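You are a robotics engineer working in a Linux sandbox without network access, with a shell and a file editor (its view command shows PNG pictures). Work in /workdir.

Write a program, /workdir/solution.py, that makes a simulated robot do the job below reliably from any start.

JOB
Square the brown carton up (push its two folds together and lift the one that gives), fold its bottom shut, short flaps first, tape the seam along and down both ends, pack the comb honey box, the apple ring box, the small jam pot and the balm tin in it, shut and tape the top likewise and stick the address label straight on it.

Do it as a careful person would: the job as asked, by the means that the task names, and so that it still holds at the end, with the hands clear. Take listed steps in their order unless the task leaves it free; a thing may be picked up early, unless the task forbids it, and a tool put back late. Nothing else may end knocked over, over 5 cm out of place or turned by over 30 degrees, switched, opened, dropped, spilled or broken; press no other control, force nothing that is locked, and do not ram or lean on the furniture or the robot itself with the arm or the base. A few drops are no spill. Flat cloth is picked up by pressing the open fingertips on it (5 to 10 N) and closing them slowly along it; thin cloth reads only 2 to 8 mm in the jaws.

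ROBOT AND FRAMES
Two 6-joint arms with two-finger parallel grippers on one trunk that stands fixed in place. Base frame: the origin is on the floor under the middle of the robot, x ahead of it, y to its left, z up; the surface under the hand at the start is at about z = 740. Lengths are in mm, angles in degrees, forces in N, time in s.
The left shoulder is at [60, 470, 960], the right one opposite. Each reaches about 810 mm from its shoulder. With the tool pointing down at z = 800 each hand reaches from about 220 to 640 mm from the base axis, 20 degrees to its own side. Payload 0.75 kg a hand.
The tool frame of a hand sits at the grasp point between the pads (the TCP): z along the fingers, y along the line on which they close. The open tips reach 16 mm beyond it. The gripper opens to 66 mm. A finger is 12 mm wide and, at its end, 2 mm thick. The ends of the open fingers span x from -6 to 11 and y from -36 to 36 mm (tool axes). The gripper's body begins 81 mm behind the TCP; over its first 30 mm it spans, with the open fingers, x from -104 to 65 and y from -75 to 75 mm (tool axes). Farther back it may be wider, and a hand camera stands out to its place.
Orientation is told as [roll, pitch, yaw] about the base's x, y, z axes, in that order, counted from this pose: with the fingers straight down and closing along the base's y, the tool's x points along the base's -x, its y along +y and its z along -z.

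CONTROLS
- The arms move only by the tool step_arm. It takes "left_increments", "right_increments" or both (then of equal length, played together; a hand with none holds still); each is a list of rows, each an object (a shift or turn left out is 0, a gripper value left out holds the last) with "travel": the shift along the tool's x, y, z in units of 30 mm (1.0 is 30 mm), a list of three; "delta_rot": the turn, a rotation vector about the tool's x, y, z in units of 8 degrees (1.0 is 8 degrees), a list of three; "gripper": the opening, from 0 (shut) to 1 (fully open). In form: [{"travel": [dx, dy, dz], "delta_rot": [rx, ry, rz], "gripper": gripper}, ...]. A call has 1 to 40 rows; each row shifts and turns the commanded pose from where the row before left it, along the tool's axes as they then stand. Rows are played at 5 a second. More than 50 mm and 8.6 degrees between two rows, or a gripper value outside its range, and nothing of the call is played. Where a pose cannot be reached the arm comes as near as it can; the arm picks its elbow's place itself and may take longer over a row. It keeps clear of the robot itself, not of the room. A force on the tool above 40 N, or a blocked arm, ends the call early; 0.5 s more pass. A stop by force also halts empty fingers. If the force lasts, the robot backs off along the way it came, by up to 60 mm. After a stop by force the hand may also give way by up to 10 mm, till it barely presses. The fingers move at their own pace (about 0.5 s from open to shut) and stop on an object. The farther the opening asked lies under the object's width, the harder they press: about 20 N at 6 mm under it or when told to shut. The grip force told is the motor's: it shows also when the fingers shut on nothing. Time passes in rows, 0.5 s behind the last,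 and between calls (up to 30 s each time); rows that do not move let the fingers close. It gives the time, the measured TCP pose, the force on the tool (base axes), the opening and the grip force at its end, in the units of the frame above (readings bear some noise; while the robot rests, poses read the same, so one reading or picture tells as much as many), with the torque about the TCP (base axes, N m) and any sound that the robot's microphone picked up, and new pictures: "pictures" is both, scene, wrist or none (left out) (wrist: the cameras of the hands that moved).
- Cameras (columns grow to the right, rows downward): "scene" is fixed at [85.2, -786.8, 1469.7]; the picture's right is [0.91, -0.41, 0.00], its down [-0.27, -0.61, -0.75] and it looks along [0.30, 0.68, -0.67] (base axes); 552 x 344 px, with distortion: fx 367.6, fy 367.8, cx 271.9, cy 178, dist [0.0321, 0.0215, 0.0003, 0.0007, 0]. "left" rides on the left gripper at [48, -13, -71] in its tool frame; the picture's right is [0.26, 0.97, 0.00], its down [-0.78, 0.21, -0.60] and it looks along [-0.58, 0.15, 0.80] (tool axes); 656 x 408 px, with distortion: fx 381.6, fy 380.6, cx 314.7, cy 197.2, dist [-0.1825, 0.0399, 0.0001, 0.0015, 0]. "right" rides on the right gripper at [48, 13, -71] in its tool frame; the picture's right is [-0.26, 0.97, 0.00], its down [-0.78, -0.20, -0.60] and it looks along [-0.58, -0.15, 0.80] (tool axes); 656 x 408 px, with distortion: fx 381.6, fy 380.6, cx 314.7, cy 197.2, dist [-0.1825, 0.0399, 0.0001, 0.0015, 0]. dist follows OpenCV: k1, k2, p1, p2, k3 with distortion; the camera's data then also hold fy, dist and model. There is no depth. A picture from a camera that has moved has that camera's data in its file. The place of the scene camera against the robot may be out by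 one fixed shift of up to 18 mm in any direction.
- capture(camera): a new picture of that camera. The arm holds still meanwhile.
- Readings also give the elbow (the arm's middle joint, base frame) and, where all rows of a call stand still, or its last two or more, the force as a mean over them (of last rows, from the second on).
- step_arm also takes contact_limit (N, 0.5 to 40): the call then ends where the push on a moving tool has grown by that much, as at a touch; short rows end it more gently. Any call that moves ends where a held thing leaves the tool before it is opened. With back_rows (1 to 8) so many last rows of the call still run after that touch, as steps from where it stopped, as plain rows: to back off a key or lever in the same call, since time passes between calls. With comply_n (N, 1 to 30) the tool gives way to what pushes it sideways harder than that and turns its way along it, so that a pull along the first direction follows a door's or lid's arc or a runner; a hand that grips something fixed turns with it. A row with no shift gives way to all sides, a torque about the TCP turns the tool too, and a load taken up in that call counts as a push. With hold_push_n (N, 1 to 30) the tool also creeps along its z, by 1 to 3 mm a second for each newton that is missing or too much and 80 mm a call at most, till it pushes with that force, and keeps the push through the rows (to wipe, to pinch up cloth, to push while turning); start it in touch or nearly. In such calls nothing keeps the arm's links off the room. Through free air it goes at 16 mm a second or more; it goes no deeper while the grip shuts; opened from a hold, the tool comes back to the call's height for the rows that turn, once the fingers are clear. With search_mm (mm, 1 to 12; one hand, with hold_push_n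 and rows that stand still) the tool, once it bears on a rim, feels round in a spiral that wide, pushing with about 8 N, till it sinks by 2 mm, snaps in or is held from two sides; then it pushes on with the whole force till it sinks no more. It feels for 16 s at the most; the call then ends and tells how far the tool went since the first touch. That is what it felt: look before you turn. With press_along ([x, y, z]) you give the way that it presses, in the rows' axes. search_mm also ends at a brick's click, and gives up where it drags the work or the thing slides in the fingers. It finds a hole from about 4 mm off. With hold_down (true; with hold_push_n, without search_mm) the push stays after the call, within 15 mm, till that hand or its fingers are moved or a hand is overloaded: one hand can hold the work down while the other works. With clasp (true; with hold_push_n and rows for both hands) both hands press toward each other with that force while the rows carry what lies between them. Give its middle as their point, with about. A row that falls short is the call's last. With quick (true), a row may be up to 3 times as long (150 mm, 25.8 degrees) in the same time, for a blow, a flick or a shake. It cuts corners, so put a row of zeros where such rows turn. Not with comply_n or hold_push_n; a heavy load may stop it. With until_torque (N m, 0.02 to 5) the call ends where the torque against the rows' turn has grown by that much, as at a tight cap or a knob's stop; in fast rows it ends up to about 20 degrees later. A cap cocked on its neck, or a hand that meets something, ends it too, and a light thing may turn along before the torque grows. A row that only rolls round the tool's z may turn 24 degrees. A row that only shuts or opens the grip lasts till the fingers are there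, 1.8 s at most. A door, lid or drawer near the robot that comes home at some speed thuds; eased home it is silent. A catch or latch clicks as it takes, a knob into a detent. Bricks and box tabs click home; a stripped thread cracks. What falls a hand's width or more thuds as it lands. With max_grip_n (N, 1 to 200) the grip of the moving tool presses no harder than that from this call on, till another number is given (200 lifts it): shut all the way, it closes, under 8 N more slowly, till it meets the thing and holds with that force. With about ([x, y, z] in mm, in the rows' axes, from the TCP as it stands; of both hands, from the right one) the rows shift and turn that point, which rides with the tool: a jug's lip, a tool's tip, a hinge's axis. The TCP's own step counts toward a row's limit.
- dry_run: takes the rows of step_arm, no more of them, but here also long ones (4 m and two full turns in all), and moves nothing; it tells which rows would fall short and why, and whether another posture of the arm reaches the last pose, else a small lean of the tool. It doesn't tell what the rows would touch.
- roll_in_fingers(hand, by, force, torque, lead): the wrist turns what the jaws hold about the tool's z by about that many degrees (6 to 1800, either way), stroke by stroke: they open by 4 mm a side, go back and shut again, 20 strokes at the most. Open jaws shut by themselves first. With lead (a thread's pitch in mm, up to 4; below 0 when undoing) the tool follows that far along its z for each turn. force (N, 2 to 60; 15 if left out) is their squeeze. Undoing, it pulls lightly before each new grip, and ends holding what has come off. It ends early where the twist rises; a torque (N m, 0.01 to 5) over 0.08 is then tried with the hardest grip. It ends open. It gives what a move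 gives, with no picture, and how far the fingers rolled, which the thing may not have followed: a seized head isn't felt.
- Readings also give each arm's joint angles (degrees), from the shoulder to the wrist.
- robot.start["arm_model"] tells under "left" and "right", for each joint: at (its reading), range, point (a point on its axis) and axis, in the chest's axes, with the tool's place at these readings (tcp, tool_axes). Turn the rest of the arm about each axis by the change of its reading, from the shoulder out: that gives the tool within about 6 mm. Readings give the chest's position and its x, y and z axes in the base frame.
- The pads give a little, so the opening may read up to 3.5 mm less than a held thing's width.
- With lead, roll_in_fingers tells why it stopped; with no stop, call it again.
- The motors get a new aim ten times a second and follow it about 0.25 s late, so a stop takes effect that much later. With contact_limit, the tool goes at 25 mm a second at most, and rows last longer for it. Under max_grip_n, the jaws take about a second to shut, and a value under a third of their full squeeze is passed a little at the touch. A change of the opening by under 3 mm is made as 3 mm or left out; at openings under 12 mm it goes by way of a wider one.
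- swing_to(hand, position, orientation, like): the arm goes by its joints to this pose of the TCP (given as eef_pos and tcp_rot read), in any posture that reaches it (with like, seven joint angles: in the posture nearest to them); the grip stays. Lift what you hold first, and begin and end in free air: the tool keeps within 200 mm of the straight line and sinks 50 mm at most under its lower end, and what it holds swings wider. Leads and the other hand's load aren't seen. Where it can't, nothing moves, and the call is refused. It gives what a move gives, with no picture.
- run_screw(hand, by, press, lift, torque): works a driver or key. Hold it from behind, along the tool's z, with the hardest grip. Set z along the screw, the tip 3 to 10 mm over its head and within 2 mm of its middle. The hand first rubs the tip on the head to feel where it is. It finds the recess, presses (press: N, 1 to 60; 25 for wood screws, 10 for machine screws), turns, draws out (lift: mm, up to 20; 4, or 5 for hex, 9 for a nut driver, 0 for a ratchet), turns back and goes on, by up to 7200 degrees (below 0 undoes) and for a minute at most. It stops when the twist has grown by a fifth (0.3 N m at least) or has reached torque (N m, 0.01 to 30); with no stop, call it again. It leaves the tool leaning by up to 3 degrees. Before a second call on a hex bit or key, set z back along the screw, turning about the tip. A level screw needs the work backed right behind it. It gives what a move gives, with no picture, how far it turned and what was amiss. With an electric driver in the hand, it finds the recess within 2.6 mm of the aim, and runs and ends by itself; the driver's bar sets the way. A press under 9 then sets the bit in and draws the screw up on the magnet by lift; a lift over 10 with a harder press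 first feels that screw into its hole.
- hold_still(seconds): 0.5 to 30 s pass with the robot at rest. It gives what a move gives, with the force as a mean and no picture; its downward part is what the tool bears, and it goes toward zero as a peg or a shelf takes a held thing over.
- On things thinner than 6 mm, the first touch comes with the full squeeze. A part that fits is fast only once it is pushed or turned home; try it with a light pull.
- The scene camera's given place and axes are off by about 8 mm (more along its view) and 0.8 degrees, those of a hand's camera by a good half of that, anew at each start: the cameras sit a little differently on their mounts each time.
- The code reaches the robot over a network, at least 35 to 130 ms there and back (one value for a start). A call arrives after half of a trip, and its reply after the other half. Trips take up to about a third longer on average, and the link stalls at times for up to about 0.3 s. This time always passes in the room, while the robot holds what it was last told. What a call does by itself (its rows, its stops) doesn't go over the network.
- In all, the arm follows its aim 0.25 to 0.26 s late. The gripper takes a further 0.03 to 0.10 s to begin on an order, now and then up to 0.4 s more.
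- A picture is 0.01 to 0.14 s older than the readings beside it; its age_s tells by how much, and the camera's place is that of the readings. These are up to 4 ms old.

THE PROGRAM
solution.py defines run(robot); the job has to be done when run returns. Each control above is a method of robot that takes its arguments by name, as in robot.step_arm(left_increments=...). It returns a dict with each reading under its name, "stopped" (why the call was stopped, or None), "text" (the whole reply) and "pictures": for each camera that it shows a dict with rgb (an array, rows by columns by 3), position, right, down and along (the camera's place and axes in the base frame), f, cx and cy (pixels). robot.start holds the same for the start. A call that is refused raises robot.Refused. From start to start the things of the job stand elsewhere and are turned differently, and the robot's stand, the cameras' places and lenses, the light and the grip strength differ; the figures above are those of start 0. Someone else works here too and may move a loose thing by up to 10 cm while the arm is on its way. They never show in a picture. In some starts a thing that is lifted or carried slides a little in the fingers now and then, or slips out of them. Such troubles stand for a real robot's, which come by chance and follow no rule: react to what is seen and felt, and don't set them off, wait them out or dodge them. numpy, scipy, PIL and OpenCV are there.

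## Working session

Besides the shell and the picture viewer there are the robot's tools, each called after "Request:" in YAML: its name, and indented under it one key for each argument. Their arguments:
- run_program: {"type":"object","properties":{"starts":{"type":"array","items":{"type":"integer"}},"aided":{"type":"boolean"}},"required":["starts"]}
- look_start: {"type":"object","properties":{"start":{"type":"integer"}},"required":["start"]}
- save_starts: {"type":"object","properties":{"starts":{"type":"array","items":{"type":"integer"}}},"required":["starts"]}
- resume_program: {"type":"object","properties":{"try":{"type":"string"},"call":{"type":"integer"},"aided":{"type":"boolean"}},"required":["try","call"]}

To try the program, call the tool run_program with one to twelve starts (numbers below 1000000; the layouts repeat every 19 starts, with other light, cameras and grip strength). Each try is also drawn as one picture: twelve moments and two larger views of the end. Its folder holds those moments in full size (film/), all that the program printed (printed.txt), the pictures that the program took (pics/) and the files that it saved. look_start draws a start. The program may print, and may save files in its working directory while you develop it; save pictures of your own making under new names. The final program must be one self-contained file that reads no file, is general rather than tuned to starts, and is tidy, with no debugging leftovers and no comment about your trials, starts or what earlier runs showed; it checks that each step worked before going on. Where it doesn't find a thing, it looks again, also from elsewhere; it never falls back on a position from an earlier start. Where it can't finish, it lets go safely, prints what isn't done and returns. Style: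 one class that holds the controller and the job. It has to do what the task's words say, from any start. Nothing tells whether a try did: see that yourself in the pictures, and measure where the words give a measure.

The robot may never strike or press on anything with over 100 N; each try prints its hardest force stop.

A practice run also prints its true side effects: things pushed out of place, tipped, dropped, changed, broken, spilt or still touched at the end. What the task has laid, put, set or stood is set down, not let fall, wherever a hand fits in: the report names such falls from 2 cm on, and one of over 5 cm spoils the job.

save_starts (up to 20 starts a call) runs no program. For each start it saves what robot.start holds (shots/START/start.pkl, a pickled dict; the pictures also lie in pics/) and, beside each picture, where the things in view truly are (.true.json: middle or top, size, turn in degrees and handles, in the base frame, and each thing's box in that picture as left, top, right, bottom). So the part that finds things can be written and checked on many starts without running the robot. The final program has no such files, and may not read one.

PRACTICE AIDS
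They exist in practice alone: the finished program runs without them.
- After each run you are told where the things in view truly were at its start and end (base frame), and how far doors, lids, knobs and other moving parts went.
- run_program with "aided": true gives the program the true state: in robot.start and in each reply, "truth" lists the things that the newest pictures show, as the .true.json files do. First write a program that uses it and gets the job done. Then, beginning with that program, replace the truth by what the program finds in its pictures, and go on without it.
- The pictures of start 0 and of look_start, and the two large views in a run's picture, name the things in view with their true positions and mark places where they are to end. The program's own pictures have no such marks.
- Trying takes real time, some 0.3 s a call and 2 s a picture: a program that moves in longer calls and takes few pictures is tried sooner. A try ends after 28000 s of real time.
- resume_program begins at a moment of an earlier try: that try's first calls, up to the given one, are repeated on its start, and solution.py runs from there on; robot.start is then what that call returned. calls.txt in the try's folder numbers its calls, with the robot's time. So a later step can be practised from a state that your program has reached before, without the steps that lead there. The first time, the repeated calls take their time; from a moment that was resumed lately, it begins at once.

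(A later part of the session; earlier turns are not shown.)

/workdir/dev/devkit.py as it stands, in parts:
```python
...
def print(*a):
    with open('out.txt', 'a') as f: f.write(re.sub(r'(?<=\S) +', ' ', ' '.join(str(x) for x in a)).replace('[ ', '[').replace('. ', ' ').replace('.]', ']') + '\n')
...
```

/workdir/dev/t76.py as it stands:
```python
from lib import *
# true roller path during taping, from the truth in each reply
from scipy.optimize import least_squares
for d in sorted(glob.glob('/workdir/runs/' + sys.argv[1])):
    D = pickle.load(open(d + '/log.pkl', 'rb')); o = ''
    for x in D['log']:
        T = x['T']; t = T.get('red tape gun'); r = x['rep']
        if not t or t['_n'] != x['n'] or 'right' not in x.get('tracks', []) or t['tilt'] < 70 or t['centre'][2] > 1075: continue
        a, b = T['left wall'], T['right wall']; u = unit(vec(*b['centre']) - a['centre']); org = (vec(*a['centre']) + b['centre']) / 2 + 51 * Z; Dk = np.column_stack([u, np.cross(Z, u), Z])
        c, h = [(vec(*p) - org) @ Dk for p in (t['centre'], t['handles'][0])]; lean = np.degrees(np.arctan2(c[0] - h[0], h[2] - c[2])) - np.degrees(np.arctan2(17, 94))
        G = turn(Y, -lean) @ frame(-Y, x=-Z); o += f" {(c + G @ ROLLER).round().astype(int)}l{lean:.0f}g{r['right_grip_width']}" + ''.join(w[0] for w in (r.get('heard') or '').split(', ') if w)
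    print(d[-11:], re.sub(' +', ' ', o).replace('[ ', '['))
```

```bash
cd /workdir/runs; for k in 133 136 143 142 144 137; do echo == $k; grep -h "^ tape\|^  tape\|lags\| aim \|LOST\|STOP\|FAIL\|may not\|Error" 079_start$k/out.txt | grep -v "find tape" | cut -c1-200; done; for k in 133 136 143 142 144 137; do echo == $k;  grep -h -- "->\| T[123]" 079_start$k/out.txt | sed 's/ F \[.*\] c \[[^]]*\]//; s/^ *([^)]*) -> //; s/ h[0-9]*//; s/ g[0-9.]* \[\(-\?[0-9]*\) [^]]*\]/ \1/' | tr '\n' ' ' | sed 's/  */ /g; s/T\([23]\)/\nT\1/g'; echo; done; cd ../dev; python3 t76.py "079_start141" | cut -c1-1200
```

```text
== 133
  #119 aim [4 2 5] [-1 -1 1] seen [50 11 104] true [57 14 99] [53 90 53 90]
  lags -3,2,1 13,3,7 15,4,7rr 9,1,1 9,7,13rr 4,4,13rrrr 1,5,12r 10,8,24r 12,11,20r 12,11,21 -2,1,-2S -4,2,-0
  tape 30 30 31 31 31 31 31 31 31 31 31 30 -0 -0 22 20
  #172 aim [4 2 4] [-0 -2 1] seen [52 15 107] true [59 16 102] [90 90 90 90]
  lags -2,3,2 12,3,5r 8,-1,-3 9,7,13rr 6,4,11rrrr 3,4,9r 10,9,23r 11,10,22r 12,11,20 -4,2,-2S -3,1,-1
  tape 30 30 31 31 31 31 31 32 30 30 31 30 0 0 22 21
  #222 aim [5 2 3] [0 -1 1] seen [54 10 105] true [60 10 100] [90 90 90 90]
  lags -1,3,0 14,3,6r 10,-0,-1 10,9,13rr 6,5,11rrrr 5,5,10r 11,9,22r 12,10,20 11,10,19 -1,2,-2S -2,2,0
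  tape 31 30 31 31 31 31 32 31 30 30 30 30 -0 0 23 21
The tape may not reach down both ends.
  #493 aim [0 1 3] [-1 0 0] seen [57 5 99] true [63 6 100] [54 90 52 90]
  lags -2,8,2 14,4,4r 10,2,-2r 5,12,10rrr -1,3,-2rrr -9,1,-5 -11,18,22S -12,15,21 -15,12,17rSrS
  lags -2,4,-4 -5,5,-2
  tape 30 30 30 32 31 31 32 31 31 31 31 33 29 29 24 24
== 136
  #135 aim [1 2 2] [1 -1 1] seen [54 5 100] true [59 6 97] [51 90 52 90]
  lags -2,1,-0 15,2,6rr 11,-1,0 8,8,15rrr -3,-1,-0rrr -13,-1,-5 -11,17,28S -15,14,26 -17,10,19rSrS -4,2,-2 -4,3,-0
  tape 29 31 31 32 31 32 32 31 31 31 31 31 2 29 23 22
  #181 aim [-1 1 1] [0 -2 1] seen [54 10 98] true [56 11 96] [90 90 90 90]
  lags -3,3,1 15,2,6rr 12,-1,0r 6,9,14rrr -3,-0,-0rrr -13,0,-5 -11,17,26S -14,14,24 -17,10,16rSrSrS -4,2,-2 -4,2,-1
  tape 28 31 32 32 31 32 31 32 31 31 31 31 1 30 20 19
  #229 aim [-0 1 1] [0 -2 0] seen [55 10 98] true [60 12 95] [90 90 90 90]
  lags -3,3,-1 15,2,6rr 11,0,-1r 6,12,14rrr -3,1,-1rrr -14,1,-6 -13,18,27S -15,15,25 -18,11,18rSrS -4,2,-3 -4,2,-2
  tape 29 31 31 31 31 31 32 31 31 31 30 31 31 29 21 20
  #500 aim [-1 2 3] [0 -2 1] seen [55 6 100] true [59 9 98] [51 90 52 90]
  lags -1,2,4 15,2,6rr 10,-1,-0r 5,7,14rrr -4,-2,1rrr -14,-3,-4 -15,14,27S -16,11,25 -15,10,21rSrS
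  lags -3,-1,-1 -4,-1,1
  tape 31 30 31 31 31 31 32 32 31 31 31 34 28 29 21 21
== 143
  #134 aim [-2 -3 7] [1 -2 -1] seen [63 14 102] true [61 17 102] [53 90 52 90]
  lags -2,2,3 14,1,5rr 10,-3,0 4,4,12rrr -2,-3,0rrr -12,-3,-4r -14,8,15SrS -3,-1,-0 -5,-1,2
  tape 31 32 32 32 32 32 32 32 32 31 31 32 30 31 24 23
  #374 aim [-1 -1 5] [0 -1 -1] seen [63 9 99] true [61 13 101] [53 90 53 90]
  lags -1,4,3 13,2,4rr 10,-4,-2 4,6,11rrr -2,-3,1rrr -11,-2,-4r -10,5,13SrS
  lags -2,-2,-2 -4,0,-0
  tape 32 31 32 33 33 33 32 32 33 32 32 33 28 29 21 20
== 142
  #120 aim [3 1 5] [0 -2 0] seen [55 10 103] true [59 12 100] [52 90 52 90]
  lags -1,1,2 16,2,6rr 11,-1,0r 8,9,15rrr -3,-1,-0rrr -13,-2,-3 -11,14,26S -14,12,24 -17,8,18rSrS -5,1,0 -5,-1,0
  tape 31 31 32 32 31 31 32 31 31 30 31 31 29 29 22 22
  #338 aim [4 1 6] [1 -1 -0] seen [60 7 105] true [60 8 104] [52 90 51 90]
  lags -1,1,3 16,2,6rr 12,-1,1r 4,6,14rrr -2,-1,3rrr -19,-3,-2r -20,-2,1rS
  lags 1,-2,-1 -2,0,1
  tape 31 31 31 32 32 31 32 31 32 31 31 34 29 28 22 21
== 144
  #134 aim [-1 -1 2] [1 -0 -0] seen [60 3 100] true [61 6 99] [52 90 51 90]
  lags -1,2,2 14,2,4rr 10,-2,-0r 7,8,12rrr -1,-1,-0rrr -9,-1,-3 -9,15,25S -13,13,22 -15,8,15rSrSrS -3,1,0 -4,1,0
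  tape 30 30 31 31 31 32 32 32 31 31 31 31 -0 31 22 20
  #180 aim [-3 -1 1] [1 -2 -0] seen [62 6 97] true [60 7 97] [90 90 90 90]
  lags -2,3,2 14,2,5rr 11,-1,-0 8,9,14rrr -3,1,-1rrr -9,-1,-4r -14,10,16SrSrS -4,3,-1 -5,2,0
  tape 30 30 31 31 31 32 32 32 31 31 31 31 33 32 21 21
  #406 LOST tape gun
  #406 aim False []
  #418 aim [-2 -0 6] [1 -3 -0] seen [61 15 99] true [61 16 98] [52 90 51 90]
  lags -2,2,2 13,1,4r 9,-1,-1 7,8,13rrr -1,-1,-0rrr -8,-2,-3 -11,15,23S -13,12,21 -12,9,16rSrS
  lags -2,0,0 -3,1,0
  tape 30 30 31 32 32 32 32 32 32 31 31 35 28 28 23 21
== 137
  #132 aim [-0 2 -2] [-1 -2 -0] seen [57 4 101] true [62 6 97] [52 90 51 90]
  lags -0,3,1 19,3,6rr 14,-1,0 9,9,14rrr -2,-1,1rrr -13,-4,-5r -15,9,21SrS -4,2,2 -3,1,-1
  tape 32 32 32 32 33 33 33 32 32 31 31 32 32 31 25 24
  #409 aim [1 3 1] [-1 -1 0] seen [53 5 103] true [58 6 99] [53 90 50 90]
  lags -1,1,5 16,1,7rr 10,-3,1 6,8,15rrr -3,-0,3rrr -12,-2,-1 -13,15,27rS -15,10,20rS
  lags -3,-0,1 -4,-1,3
  tape 32 32 33 34 33 33 33 33 33 33 32 34 30 30 21 20
== 133
 T1 [-134 -7 -9] l34 -5 [-135 -8 -14] l33 -8 [-136 -6 -16] l31 -10 [-137 -4 -19] l28 -11 [-134 -4 -24] l31 -7 [-139 -5 -26] l30 -8 [-136 -3 -25] l33 -12 [-137 -4 -27] l33 -16 [-137 -4 -28] l34 -20 
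T2 [-135 -1 -10] l18 -10 [-135 1 -10] l16 -12 [-136 -2 -16] l15 -11 [-135 1 -16] l16 -13 [-137 0 -16] l14 -18 [-136 0 -17] l19 -16 [-135 -1 -19] l23 -17 rS [-134 0 -20] l28 -18 [-135 -1 -25] l31 -19 rS 
T3 [-134 -2 -9] l16 -11 [-136 1 -16] l16 -13 [-136 0 -17] l20 -13 [-136 0 -20] l25 -12 rSrS [-135 -2 -21] l30 -11 [-135 -6 -16] l34 -11 [-135 -4 -25] l34 -11 [-134 -3 -25] l35 -10 rS [-135 -4 -26] l36 -15 rS 
== 136
 T1 [-135 -18 -12] l35 -6 [-136 -18 -13] l34 -12 [-136 -18 -17] l32 -14 [-136 -18 -19] l30 -15 [-136 -17 -25] l32 -11 [-137 -17 -25] l33 -11 [-135 -17 -25] l34 -12 [-136 -17 -25] l34 -15 [-136 -17 -26] l35 -19 
T2 [-136 -18 -11] l19 -10 [-135 -16 -12] l18 -15 [-136 -14 -16] l17 -14 [-137 -15 -16] l18 -15 [-136 -14 -16] l17 -22 [-136 -15 -17] l21 -21 [-136 -15 -19] l25 -21 [-134 -15 -23] l29 -21 [-135 -15 -25] l33 -21 
T3 [-135 -19 -12] l18 -14 [-137 -16 -16] l18 -16 [-137 -17 -17] l22 -15 [-137 -18 -19] l26 -15 [-135 -21 -22] l31 -13 [-135 -22 -19] l35 -13 [-136 -23 -25] l35 -11 [-135 -23 -25] l36 -12 [-136 -23 -25] l36 -14 
== 143
 T1 [-137 -9 -5] l36 -2 [-134 -8 -7] l36 -6 [-136 -6 -11] l33 -9 [-135 -5 -13] l32 -11 [-134 -7 -20] l34 -7 [-137 -6 -26] l33 -6 [-134 -7 -25] l35 -7 [-137 -6 -28] l35 -11 rS [-135 -8 -28] l37 -15 
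T2 [-135 -10 -5] l20 -3 [-135 -11 -5] l19 -9 [-135 -7 -16] l18 -9 [-136 -6 -17] l19 -10 [-137 -7 -17] l17 -17 [-136 -7 -18] l21 -15 rS [-135 -7 -19] l26 -15 [-135 -7 -21] l30 -15 [-136 -9 -28] l34 -15 
T3 [-135 -11 -4] l18 -8 [-136 -8 -16] l18 -9 [-135 -10 -18] l22 -8 rS [-136 -11 -20] l27 -7 [-135 -13 -16] l32 -7 [-134 -14 -11] l36 -7 [-135 -13 -21] l36 -7 [-134 -14 -27] l37 -7 [-137 -13 -27] l37 -10 
== 142
 T1 [-136 1 -4] l37 -7 [-137 2 -7] l36 -13 r [-136 1 -11] l33 -11 [-136 1 -14] l31 -12 [-136 3 -21] l33 -9 [-136 3 -26] l34 -9 S [-137 2 -26] l34 -10 [-136 3 -27] l35 -13 [-134 2 -27] l37 -17 
T2 [-137 0 -7] l19 -5 [-135 -1 -8] l18 -11 [-136 0 -17] l18 -11 [-137 2 -17] l18 -12 [-137 0 -17] l17 -18 [-136 1 -18] l22 -16 [-136 0 -20] l25 -16 rS [-138 -1 -25] l29 -17 [-138 -2 -27] l33 -17 
T3 [-136 -5 -7] l18 -9 [-137 -2 -17] l18 -10 [-135 -2 -18] l23 -10 [-134 -3 -20] l27 -10 rS [-135 -5 -19] l32 -8 [-134 -6 -14] l36 -9 [-136 -7 -24] l36 -9 [-135 -7 -26] l37 -8 [-137 -8 -28] l37 -11 rS 
== 144
 T1 [-135 -13 -7] l36 -2 [-134 -13 -10] l35 -7 [-135 -12 -13] l33 -10 [-134 -11 -16] l31 -10 [-136 -11 -23] l33 -6 [-137 -13 -25] l33 -7 [-134 -10 -25] l34 -9 rS [-134 -11 -25] l36 -14 [-135 -11 -27] l36 -18 rS 
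T2 [-135 -14 -7] l20 -5 [-135 -15 -7] l18 -10 [-137 -11 -16] l18 -10 [-137 -11 -16] l18 -12 [-137 -10 -16] l17 -18 [-135 -12 -17] l21 -16 [-135 -10 -19] l25 -17 rS [-135 -11 -24] l29 -17 rS [-134 -10 -25] l34 -17 
T3 [-135 -15 -6] l18 -10 [-136 -12 -16] l18 -11 [-136 -12 -18] l22 -11 rS [-134 -13 -19] l27 -10 [-135 -16 -20] l31 -8 [-135 -16 -15] l35 -8 [-136 -16 -25] l35 -8 [-135 -15 -26] l36 -8 [-136 -15 -26] l37 -12 
== 137
 T1 [-135 -21 -9] l35 -5 [-135 -19 -10] l35 -12 [-135 -20 -13] l33 -14 [-134 -20 -15] l31 -16 [-137 -19 -22] l32 -12 [-136 -18 -25] l33 -12 [-136 -18 -25] l34 -13 [-136 -18 -26] l34 -14 [-135 -17 -26] l35 -18 
T2 [-136 -11 -10] l19 -12 [-136 -11 -11] l17 -15 [-134 -10 -16] l18 -14 rS [-134 -11 -16] l19 -15 [-134 -9 -16] l17 -21 [-136 -9 -18] l20 -21 [-135 -10 -20] l25 -20 rS [-136 -10 -25] l28 -20 rS [-134 -10 -25] l33 -21 
T3 [-134 -7 -13] l18 -14 [-136 -6 -17] l18 -14 rS [-135 -7 -18] l21 -14 rS [-134 -8 -19] l26 -14 [-135 -11 -24] l30 -13 rS [-135 -14 -20] l34 -13 [-135 -12 -26] l35 -13 [-135 -13 -27] l36 -14 [-134 -14 -27] l37 -16 
79_start141  [153 -3 -32]l16g21.8 [153 -3 -33]l16g21.8 [136 -2 -28]l21g22.1r [134 -2 -8]l20g22.3 [-147 -5 -6]l34g21.8rrr [-135 -6 -18]l32g22.8r [-135 -8 -28]l36g22.3s [162 -2 -35]l18g21.8 [158 -3 -37]l16g21.8 [137 -3 -32]l21g21.8 [137 -2 -31]l22g22.3 [138 -2 -28]l26g23.0 [135 -2 -9]l24g23.0 [-74 -3 14]l47g23.5r [-52 -1 15]l59g26.4r [-41 -2 15]l56g26.4r [-37 -2 13]l52g26.9 [159 -2 -36]l17g21.8 [136 -3 -32]l21g21.8 [136 -2 -30]l23g22.3r [135 -2 -10]l22g22.3 [-76 -1 13]l47g23.5r [-53 0 14]l60g26.6r [-43 -1 15]l57g27.4 [-36 -3 14]l54g28.1 [167 1 44]l28g21.8 [151 0 -30]l15g21.8 [152 -2 -34]l15g21.8 [149 -2 -34]l15g21.8 [137 1 -28]l22g22.3r [137 0 -8]l22g22.3r [14 -2 14]l18g21.8rrr [-146 -5 -6]l34g21.8rrr [-136 -4 -18]l30g23.0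 [-136 0 -15]l13g22.6s [-135 -3 -16]l18g22.3rs [-136 -6 -27]l36g22.3rsrsrs [-153 -5 -8]l32g22.1 [-136 -6 -10]l35g22.1 [-134 -5 -14]l34g22.3 [-134 -5 -17]l31g22.8 [-134 -6 -19]l29g23.5 [-134 -6 -24]l32g23.5 [-135 -6 -25]l32g23.5 [-136 -5 -25]l33g23.3rs [-135 -7 -26]l35g22.8 [-135 -7 -26]l36g22.6rs [-154 -6 -8]l31g22.1 [-135 -5 -10]l19g22.1 [-136 -5 -10]l17g22.3 [-136 -4 -16]l17g22.3 [-137 -3 -16]l17g22.3 [-136 -4 -16]l16g22.3 [-136 -5 -17]l20g22.3 [-136 -5 -19]l24g22
```

```bash
cd /workdir/runs; cat 06*/out.txt 07*/out.txt 2>/dev/null | grep "^ *tape [-0-9]" | python3 -c "
import sys, collections
d = collections.Counter(); w = collections.Counter()
for l in sys.stdin:
    v = l.split()[1:]
    if len(v) != 16: continue
    for i, x in enumerate(v): (d if i < 12 else w)[x if x == '-' else int(x)] += 1
for c in d, w: print(sorted((k, n) for k, n in c.items() if k != '-' and k < 24), c['-'])
"; cd ../dev; python3 t76.py "07[79]_*" | python3 -c "
import sys, re
for l in sys.stdin:
    p = re.findall(r'\[(-?\d+) (-?\d+) (-?\d+)\]l(\d+)', l); p = [tuple(map(int, x)) for x in p]; o = l[:11]
    for a, b, c in zip(p, p[1:], p[2:]):
        if b[0] < -140 and b[2] > -14 and a[0] > 0 and c[0] < -130: o += f'  R{a[1]} corner{b[1]},{b[2]} press{c[1]},{c[2]}'
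    print(o)
"; cat flow.py | head -70
```

```text
[(0, 1), (1, 4), (2, 2), (6, 1), (10, 1), (11, 4)] 1
[(-1, 5), (0, 38), (1, 8), (2, 4), (5, 1), (9, 1), (10, 1), (13, 1), (14, 1), (17, 3), (18, 5), (19, 8), (20, 16), (21, 30), (22, 31), (23, 40)] 2
77_start119  R0 corner1,-7 press-2,-17
77_start122  R-3 corner1,-4 press-3,-17
77_start124  R0 corner1,-2 press-1,-11
77_start132  R-4 corner-6,-4 press-8,-12
077_start42  R1 corner-6,-7 press-6,-16
077_start52  R-2 corner2,-12 press1,-20
077_start74  R-1 corner-2,-7 press-4,-19
79_start133  R-1 corner-1,-2 press-4,-16
79_start136  R0 corner-4,-7 press-6,-20  R1 corner-1,-6 press-4,-19  R1 corner0,-6 press-2,-19  R-5 corner-6,-6 press-9,-18
79_start137  R2 corner-1,-5 press-5,-18  R-6 corner-8,-2 press-11,-14
79_start138  R-6 corner-5,-7 press-7,-17  R-6 corner-7,-4 press-8,-15
79_start139  R2 corner-1,-9 press-2,-18  R0 corner-4,-5 press-7,-17
79_start141  R-2 corner-5,-6 press-6,-18  R-2 corner-5,-6 press-4,-18
79_start142  R-1 corner-2,-6 press-6,-17  R-5 corner-4,-1 press-5,-8
79_start143  R-1 corner-4,-3 press-4,-13  R-4 corner-8,-2 press-9,-11
79_start144  R-1 corner-3,-5 press-3,-16  R2 corner-5,-7 press-7,-17  R-3 corner-7,-5 press-8,-15
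"""whole flow on the kinematic mock, per layout"""
import os; os.environ['OMP_NUM_THREADS'] = '1'
from mock import *
from multiprocessing import Pool
class Flow(Mock):
    def __init__(s, k):
        super().__init__(); s.jump = False; s.in_hand = None; s.places = {}; s.out = []; L = LAY[k]; s.mount = load('054_start18')['mount']
        s.goal = {h: vec(*SURVEY[h][-1]) for h in HANDS}; s.table = np.float32([[215, -830], [900, -830], [900, 420], [215, 420]])
        for n in [n for n in PATTERNS if n != 'gun handle']:
            t = L.get({'tape gun': 'red tape gun', 'label feeder': 'address label'}.get(n, n))
            if t is None: t = dict(centre=[450, -620, 0], yaw=0) if n == 'tape gun' else dict(centre=[740, -280, 0], yaw=-90)
            p = np.r_[t['centre'][:2], t['yaw'] + 90 * (n in ('label feeder', 'leaflet'))]; s.note(n, p - 107 * turn(Z, p[2])[:, 0] * (n == 'leaflet'))
        s.note_carton(s.lying(*L['brown carton']['centre'][:2], L['brown carton']['yaw'], 2)); s.gun_home = None
    def look(s, *a): return []
    def shot(s, n): return None
    def sight(s, name, shots, near=None): return 1, s.places[name].copy()
    def drag(s, n, p, d, *a, **k): r = super().drag(n, p, d, *a, **k); s.out.append(f"drag:{n}{d.round()}{np.round(a)}{'' if r else 'NO'}"); return r
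    def opening(s, h): return max(2.5, super().opening(h))
    def fit_gun(s, shots): return GUN_GRIP
    def roll(s, *a, **k): super().roll(*a, **k); return ['rip'] * 3 + ['snap'] * (a[-1][0] < -100)
    def feel_down(s, *h):
        r = s.rehearsal; s.rehearsal = True; o = super().feel_down(*h); s.rehearsal = r; return o
    def fit_carton(s, shots, guess): return 999, 999, guess
    def nudge(s, *a):
        if not s.rehearsal: s.out.append('nudge')
        super().nudge(*a)
    def slide_gun(s, p):
        if np.abs(s.places['tape gun'] - p).max() > 12: s.out.append(f'slide{p.round().astype(int)}')
        return super().slide_gun(p)
    def pose(s, h): return s.goal_pose(h)
    def has(s, *a): return True
    def keeps(s, *a): return True
    def tape_signs(s, shots): return np.ones(16)
    def find_things(s): return True
    def label_on_carton(s, shots): return 1, 0
    def view(s, h, *a):
        r = super().view(h, *a)
        if not r: s.out.append(f'noview:{h}')
        return r
    def grip(s, h, o, **k): return super().grip(h, 22 if o == 0 and sys._getframe(1).f_code.co_name == 'grip_gun' else o, **k)
    def best_style(s, action, *c, **k):
        r = super().best_style(action, *c, **k)
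        if r[0] < 3 and sys._getframe(1).f_code.co_name == 'perform': s.out.append(f'{action.__name__}={r[0]:.0f}')
        return r
def one(k):
    cv2.setNumThreads(1); s = Flow(k); t = time.process_time()
    for n in ['square_carton', 'shut_and_tape_bottom', 'turn_carton_over', 'pack_goods', 'shut_and_tape_top', 'put_gun_back', 'label_carton'][:int(os.environ.get('N', 7))]:
        try: getattr(s, n)()
        except RuntimeError as e: s.out.append(f'FAIL {n} {e} {[f.name for f in traceback.extract_tb(e.__traceback__)][2:5]}'); break
        w = ' '.join(x for x in s.worst().split() if int(x.split('=')[-1].split('@')[0]) < -1) if False else s.worst2()
        if w: s.out.append(f'[{n}: {w}]')
    return f'{k}: ' + ' '.join(s.out) + f' {time.process_time() - t:.0f}s'
def worst2(s):
    import re
    return ' '.join(f'{a.strip()}={b}@{c}' for a, b, c in re.findall(r'([^=]+)=(-?\d+)@(\S+)', s.worst()) if int(b) < -4 * ('apart' in a) and not any(x in c for x in ('pick', 'take_', '_gun', 'set_down', 'drag', 'still')))
Flow.worst2 = worst2
if __name__ == '__main__':
    for o in Pool(2).imap(one, [int(a) for a in sys.argv[1:]] or range(19)): print(o, flush=True)
```

```bash
cd /workdir; wc -l src/*.py; cat src/i_tape.py
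```

```text
   213 src/a_head.py
   192 src/b_motion.py
    94 src/c_camera.py
   200 src/d_fit.py
   172 src/e_room.py
   233 src/e_survey.py
    93 src/f_open.py
   119 src/g_stand.py
    71 src/h_flaps.py
   300 src/i_tape.py
    67 src/j_turn.py
   184 src/k_pack.py
    63 src/l_label.py
    69 src/m_job.py
     4 src/z_tail.py
  2074 total

    # ---------------------------------------------------------------- taping

    def gun_grasp(self, place, up, opening, axes=GUN_GRIP[1]):
        """The pose that takes the lying gun by its handle; by default so slanted that the gun's weight rests the handle on the hand."""
        return vec(*place[:2], TABLE + 29 + up) + turn(Z, place[2]) @ GUN_GRIP[0], turn(Z, place[2]) @ axes, opening

    def gun_room(self, place):
        """How well a place suits the gun between the seams: clear of the carton's work place, and easy to take it from."""
        own = self.things.pop('tape gun')
        corners = np.column_stack([np.vstack(self.solids('tape gun', place)), np.zeros(24)])
        room = min(self.leeway(right=[self.gun_grasp(place, up, 50) for up in (110, 50, -5)]), self.gap(corners, self.obstacles()) - 10,
                   (-560 - place[1]) / 2, self.on_table(place) - 70)
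        self.things['tape gun'] = own
        return room

    def grip_gun(self, axes):
        """True if the right hand has closed on the gun's handle."""
        self.travel('right', *self.gun_grasp(self.places['tape gun'], 90, 50, axes))
        if not self.still_there('tape gun', 'right'):
            return False
        place = self.places['tape gun']
        self.move(right=self.gun_grasp(place, 50, 50, axes), rest=1)
        self.settle('right')
        self.move(right=self.gun_grasp(place, 0, 50, axes), speed=60)
        self.grip('right', 0)
        if not 17 < self.opening('right') < 28:
            self.release_gun(place, axes)
            return False
        self.gun_home = place if self.gun_home is None else self.gun_home
        return True

    def release_gun(self, place, axes):
        self.move(right=self.gun_grasp(place, 0, 30, axes), speed=10)
        self.grip('right', 50)
        self.move(right=self.gun_grasp(place, 90, 50, axes), speed=80)
        self.note('tape gun', place)

    def slide_gun(self, place):
        """Slide the gun over the table to a place. True once it lies there."""
        if np.abs(self.places['tape gun'] - place).max() > 12 and self.grip_gun(TOOL_DOWN):
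            self.move(right=self.gun_grasp(place, 1, 0, TOOL_DOWN), speed=45, spin=10, rest=1)
            self.release_gun(place, TOOL_DOWN)
            self.search('tape gun')
        return np.abs(self.places['tape gun'] - place).max() <= 12

    def gun_place(self):
        """A near place that suits the gun and, while the carton is flat, is out of the way of the hand that opens it."""
        hand = np.array([(*(self.carton.middle + out * self.carton.axes[:, 0] + up * Z), 30) for out, up in ((235, 30), (285, 70), (335, 85))])

        def rating(place):
            in_the_way = np.clip(12 - self.gap(hand, self.boxes(self.solids('tape gun', place))), 0, 30) / 3 * (self.carton.square < 10)
            room = self.gun_room(place)
            return min(room, 16, 5 * room - 24) - in_the_way - np.linalg.norm(place - self.places['tape gun']) / 50

        return max((vec(*place) for place in itertools.product(range(380, 481, 25), range(-610, -686, -25), (5, 15))), key=rating)

    def lay_gun_ready(self):
        """True once the gun lies where it suits."""
        if self.gun_room(self.places['tape gun']) < 7:
            self.slide_gun(self.gun_place())
        return self.gun_room(self.places['tape gun']) > 3

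    def turn_gun_over(self, slant, flip, yaw):
        """Take the fallen gun by its handle's end. Tip it off its edge; or else let it hang and lay it down on its other face."""
        fallen, laid = self.places['tape gun'], vec(*TURNING_PLACE, yaw)

        def at(place, ahead, up, slant, opening=0, roll=0):
            axes = turn(Z, place[2]) @ turn(X, roll) @ turn(Y, -slant) @ TOOL_DOWN @ turn(Z, flip + 180 * (place is laid))
            return vec(*place[:2], TABLE + 22 + up) + turn(Z, place[2]) @ vec(ahead - 130, -17, 0), axes, opening

        self.travel('right', *at(fallen, 0, 170, slant, OPEN))
        self.things.pop('tape gun')
        self.move(right=at(fallen, 0, 45, slant, OPEN), rest=1)
        self.settle('right')
        self.move(right=at(fallen, 0, 0, slant, OPEN), speed=60)
        self.grip('right', 0)
        if not self.rehearsal and not 17 < self.opening('right') < 25:
            tipped = max((at(fallen, 0, 25, slant, 0, roll) for roll in (40, -40)), key=lambda pose: self.leeway(right=pose))
            self.move(right=tipped, speed=40, spin=20)
            self.grip('right', OPEN)
            self.shift('right', 80 * Z - 60 * tipped[1][:, 2], speed=60)
            return
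        hanging, over = at(fallen, 60, 330, 0), at(laid, 275, 330, 0)
        self.move(right=[at(fallen, 20, 150, slant), ((hanging[0] + over[0]) / 2, hanging[1])], speed=80)
        self.load['right'] = GUN_HANGING
        self.travel('right', *over)
        self.load['right'] = []
        self.move(right=[at(laid, 275, 290, 30)] + [at(laid, 275 * (1 - cos(rise)), 255 * sin(rise), 30) for rise in range(80, -1, -20)], speed=60, rest=1)
        self.grip('right', OPEN)
        self.move(right=at(laid, 0, 110, 30, OPEN), speed=80)
        self.places['tape gun'] = laid

    def recover_gun(self):
        """Find the gun after a fall. True if it lies hub side up; otherwise it is turned over."""
        shots = self.search('tape gun', look='gun handle')
        for heading in (180, 90, -90):
            score, place = self.sight('tape gun', shots, self.places['tape gun'])
            if score > .72:
                break
            shots += self.view_from_above(place, heading)
        if score > .62:
            self.note('tape gun', place)
        else:
            self.search('tape gun', shots, 'gun handle')
            self.perform(self.turn_gun_over, (20, 0, 35, -20), (0, 180), (80, 60, 100, 40))
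        return score > .62

    def take_gun(self):
        """True if the right hand has lifted the gun."""
        self.search('tape gun')
        if self.gun_room(self.places['tape gun']) < 1:
            self.lay_gun_ready()
        if not self.grip_gun(GUN_GRIP[1]):
            return False
        self.things.pop('tape gun')
        self.in_hand = GUN_GRIP
        self.load['right'] = [(*(vec(*ball[:3]) - GUN_GRIP[0]) @ GUN_GRIP[1], ball[3]) for ball in GUN_BALLS]
        self.move(right=self.gun_grasp(self.places['tape gun'], 110, 0), speed=80)
        return self.keeps('right', 'tape gun')

    def roller(self, along, up, lean, across=0):
        """The pose that holds the gun upright over the seam, with its handle leaning to the left and its roller at this spot."""
        axes, grip = turn(Y, -lean) @ frame(-Y, x=-Z), self.in_hand or GUN_GRIP
        return self.deck(vec(along, across, up) + axes @ (grip[0] - ROLLER), axes @ grip[1], 0)

    def tape_on_anything(self, shot):
        warm = self.tones(shot).warm
        return warm > .37, warm < .33, 200 * warm

    def fit_gun(self, shots):
        """How the hand holds the gun, going by the outline of its tape; None if that isn't seen."""
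        position, axes = self.pose('right')

        def grip(numbers):
            return self.in_hand[0] + numbers[:3], turn(numbers[3:], 1) @ self.in_hand[1]

        def build(numbers):
            return [position + (solid - grip(numbers)[0]) @ grip(numbers)[1] @ axes.T for solid in GUN_TAPE]

        numbers, agree, in_view = self.fit(shots, build, np.zeros(6), (5, 3, 5, 1.5, 3, 1.5), self.tape_on_anything, (36, 24, 14, 8, 5, 3), 5.)
        return grip(numbers) if agree > max(20, .3 * in_view) else None

    def aim_gun(self):
        """Hold the gun over the seam, and see both how the carton stands and how the gun hangs. True if that has worked."""
        if not self.in_hand and not self.take_gun():
            return False
        self.travel('right', *self.roller(60, 100, 15), rest=2)
        if not self.keeps('right', 'tape gun'):
            return False
        shots = []
        for elevation in (34, 20, 50):
            shots += self.view('left', self.deck(vec(40, 0, 80), Z)[0], self.carton_yaw() + 180, elevation, 380) + self.look('scene')
            grip = self.recognise(shots, .45, [self.with_flaps(*flaps) for flaps in (SPRUNG, SHUT)]) and self.fit_gun(shots)
            if grip:
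                self.in_hand = grip
                return True
        self.put_gun_down()
        self.locate(*HANDS)
        return False

    def put_gun_down(self):
        place = self.places['tape gun']
        self.park('left')
        self.travel('right', *self.gun_grasp(place, 90, 0))
        if self.keeps('right', 'tape gun'):
            self.move(right=self.gun_grasp(place, 25, 0), rest=1)
            self.settle('right')
            self.move(right=self.gun_grasp(place, -5, 0), speed=30)
            self.in_hand, self.load['right'] = None, []
            self.release_gun(place, GUN_GRIP[1])

    def hold_seam(self, skew):
        """Press both long flaps shut with the left hand, a finger on each."""
        def at(press):
            return self.deck(*tip(vec(-80, 0, 2 - press), pointing(skew, 30), 50, (8, 0, 17)))

        self.travel('left', *at(-80))
        self.move(at(-55))
        self.move(at(32), speed=45)
        self.note_carton(self.with_flaps(*SHUT))

    def roll(self, *spots, **options):
        """Take the roller through spots. Gives what is heard: a rip for each stretch of tape that runs off, a snap where it parts."""
        self.sounds = []
        self.move(right=[self.roller(*spot) for spot in spots], **options)
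        return self.sounds

    def start_tape(self, lean):
        """Roll the tape up the right wall and along the seam as far as the left hand. True if it is heard to run off.

        A weak grip lets the gun give way, so the roller is pressed deeper till the tape takes.
        """
        self.travel('right', *self.roller(165, 45, lean + 12))
        self.roll((152, -31, lean), rest=1)
        self.settle('right')
        for give in (0, 8, 16):
            if 'rip' in self.roll((110 - give, -31, lean), (112 - give, -6, lean), (110 - give, -33, lean), speed=30):
                break
        self.roll((113 - give, -6, lean), speed=30)
        heard = self.roll((140, -2, lean + 1), (138, 18, lean + 4), (124, 26, lean + 5), (110, 22, lean + 5),
                          (110, 2, lean + 3, PRESS_SWAY), (0, 2, 15, PRESS_SWAY), speed=40)
        self.shift('left', 60 * Z)
        if self.rehearsal or len(heard) > 1 and 'snap' not in heard:
            return True
        self.roll((10, 60, 15), (60, 150, 15), speed=60)
        self.shift('left', 60 * Z)
        self.note_carton(self.with_flaps(*SPRUNG))
        return False

    def holds(self):
        """The roomiest poses in which the left hand can press on the far long flap while the gun goes by.

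        The jaws stay about level, since a fingertip that lies on its side digs into the card.
        """
        poses = [self.deck(*tip(vec(along, 68, 2), pointing(heading, pitch, flip + roll), 0, (3 + 5 * cos(flip), 0, 17))) for along in (-70, -45, -20, 5)
                 for heading in range(-70, 1, 10) for pitch in (20, 28, 36, 45) for flip in (0, 180) for roll in (0, -25, 25)]
        guns = [self.roller(*spot) for spot in ((-60, 2, 18), (-112, 4, 28), (-147, -4, 34), (-113, -30, 16), (-114, -40, 40))]
        return sorted(poses, key=lambda pose: -self.leeway([(pose[0] + up * Z, *pose[1:]) for up in (35, -24)], guns, ['carton']))[:10]

    def end_tape(self, hold):
        """With the left hand pressing the carton down, roll on and down the left wall till the blade lands on the edge and cuts.

        Where the grip gives way before the tape takes, the gun is held more upright and rests on the edge to press harder.
        """
        self.travel('left', hold[0] + 35 * Z, *hold[1:])
        self.shift('left', -66 * Z, speed=40)
        self.roll((-60, 2, 18, PRESS_SWAY), (-138, 2, 28, PRESS_SWAY / 2), (-147, 2, 31), (-147, -4, 34), speed=40)
        if 'rip' not in self.roll((-111, -4, 38), speed=30):
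            for lean in (18, 22):
                if 'rip' in self.roll((-113, -4, lean), (-113, -36, lean), speed=30, spin=15):
                    break
        for lean in (40, 35, 30):
            if self.roll((-114, -9, lean), (-114, -40, lean), speed=30, spin=15)[-1:] == ['snap']:
                break
        self.roll((-128, -8, 34), (-146, -2, 32), (-140, 30, 28), (-110, 110, 15), speed=60)
        self.roll((60, 130, 22))
        self.shift('left', 80 * Z - 25 * hold[1][:, 2], speed=50)

    def tape_signs(self, shots):
        """How much more orange, or in glare more pink, than the card beside it each stretch of the tape looks at best; nan if unseen."""
        stretches = [(vec(along, 0, 2), Z) for along in range(-110, 111, 20)]
        stretches += [(vec(124 * side, 0, up), side * X) for side in (-1, 1) for up in (-10, -27)]
        signs = np.full(len(stretches), np.nan)
        for shot, (index, (spot, normal)) in itertools.product(shots, enumerate(stretches)):
            points = np.array([[self.deck(spot + side * across * Y, normal)[0] for across in (7, 10, 13, 36, 39, 42)] for side in (-1, 1)])
            pixels = self.project(shot, points)
            if unit(shot.eye - points[0, 0]) @ self.deck(spot, normal)[1] > .4 and self.sample(shot.seen, pixels).min() > .99:
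                tone = self.tones(shot, pixels)
                signs[index] = np.fmax(signs[index], max(hue[:, :3].mean() - hue[:, 3:].mean() for hue in (tone.warm, -4 * tone.green)))
        return signs

    def shove(self, heading, pitch):
        """Push the carton a little to the right by its left wall."""
        def at(out):
            return self.deck(*tip(vec(-124 - out, 0, -75), pointing(heading, pitch), 0))

        self.travel('left', *at(25))
        self.move([at(-26), at(25)], speed=30)
        self.note_carton(self.changed(middle=self.carton.middle + 22 * self.carton.axes[:, 0]))

    def bring_ends_in_reach(self):
        """Move the carton if folding has left it where the gun can't get round one of its ends."""
        if self.carton_yaw() > WORK_YAW + 5:
            self.turn_carton_to(WORK_YAW)
        stretched = inverse('right', *self.roller(-147, 2, 34)[:2])
        if stretched is None or stretched[2] < 36:
            self.perform(self.shove, (0, -20, 20), (30, 45, 60, 75))
            self.locate(*HANDS)

    def run_tape(self):
        """True if the gun has laid its tape from end to end."""
        self.insist(self.aim_gun)
        self.perform(self.hold_seam, LEFT_SKEWS)
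        if not self.perform(self.start_tape, (12, 16, 8, 4)):
            return False
        self.perform(self.end_tape, self.holds())
        self.put_gun_down()
        return True

    def bare_stretches(self):
        """Look at the seam and at both end walls. Gives, for each stretch that should be taped, whether it is seen to be bare."""
        shots = self.locate(*HANDS, or_else=[self.with_flaps(*SPRUNG)])
        for hand, side in zip(HANDS, (-1, 1)):
            shots += self.view(hand, self.deck(vec(124 * side, 0, -20), Z)[0], self.carton_yaw() + 90 - 90 * side, 25, 300)
        return (self.tape_signs(shots) < .035) | (self.carton.flaps[0].min() < 75)

    def close_end(self):
        """Shut the upper end of the standing carton and tape it."""
        self.insist(self.fold_flaps)
        bare = True
        for _ in range(3):
            self.bring_ends_in_reach()
            self.insist(self.run_tape)
            bare = bare & self.bare_stretches()
            if not bare.any():
                return
        if bare[:-4].any():
            raise RuntimeError('the tape does not stick')
        print('The tape may not reach down both ends.')
```

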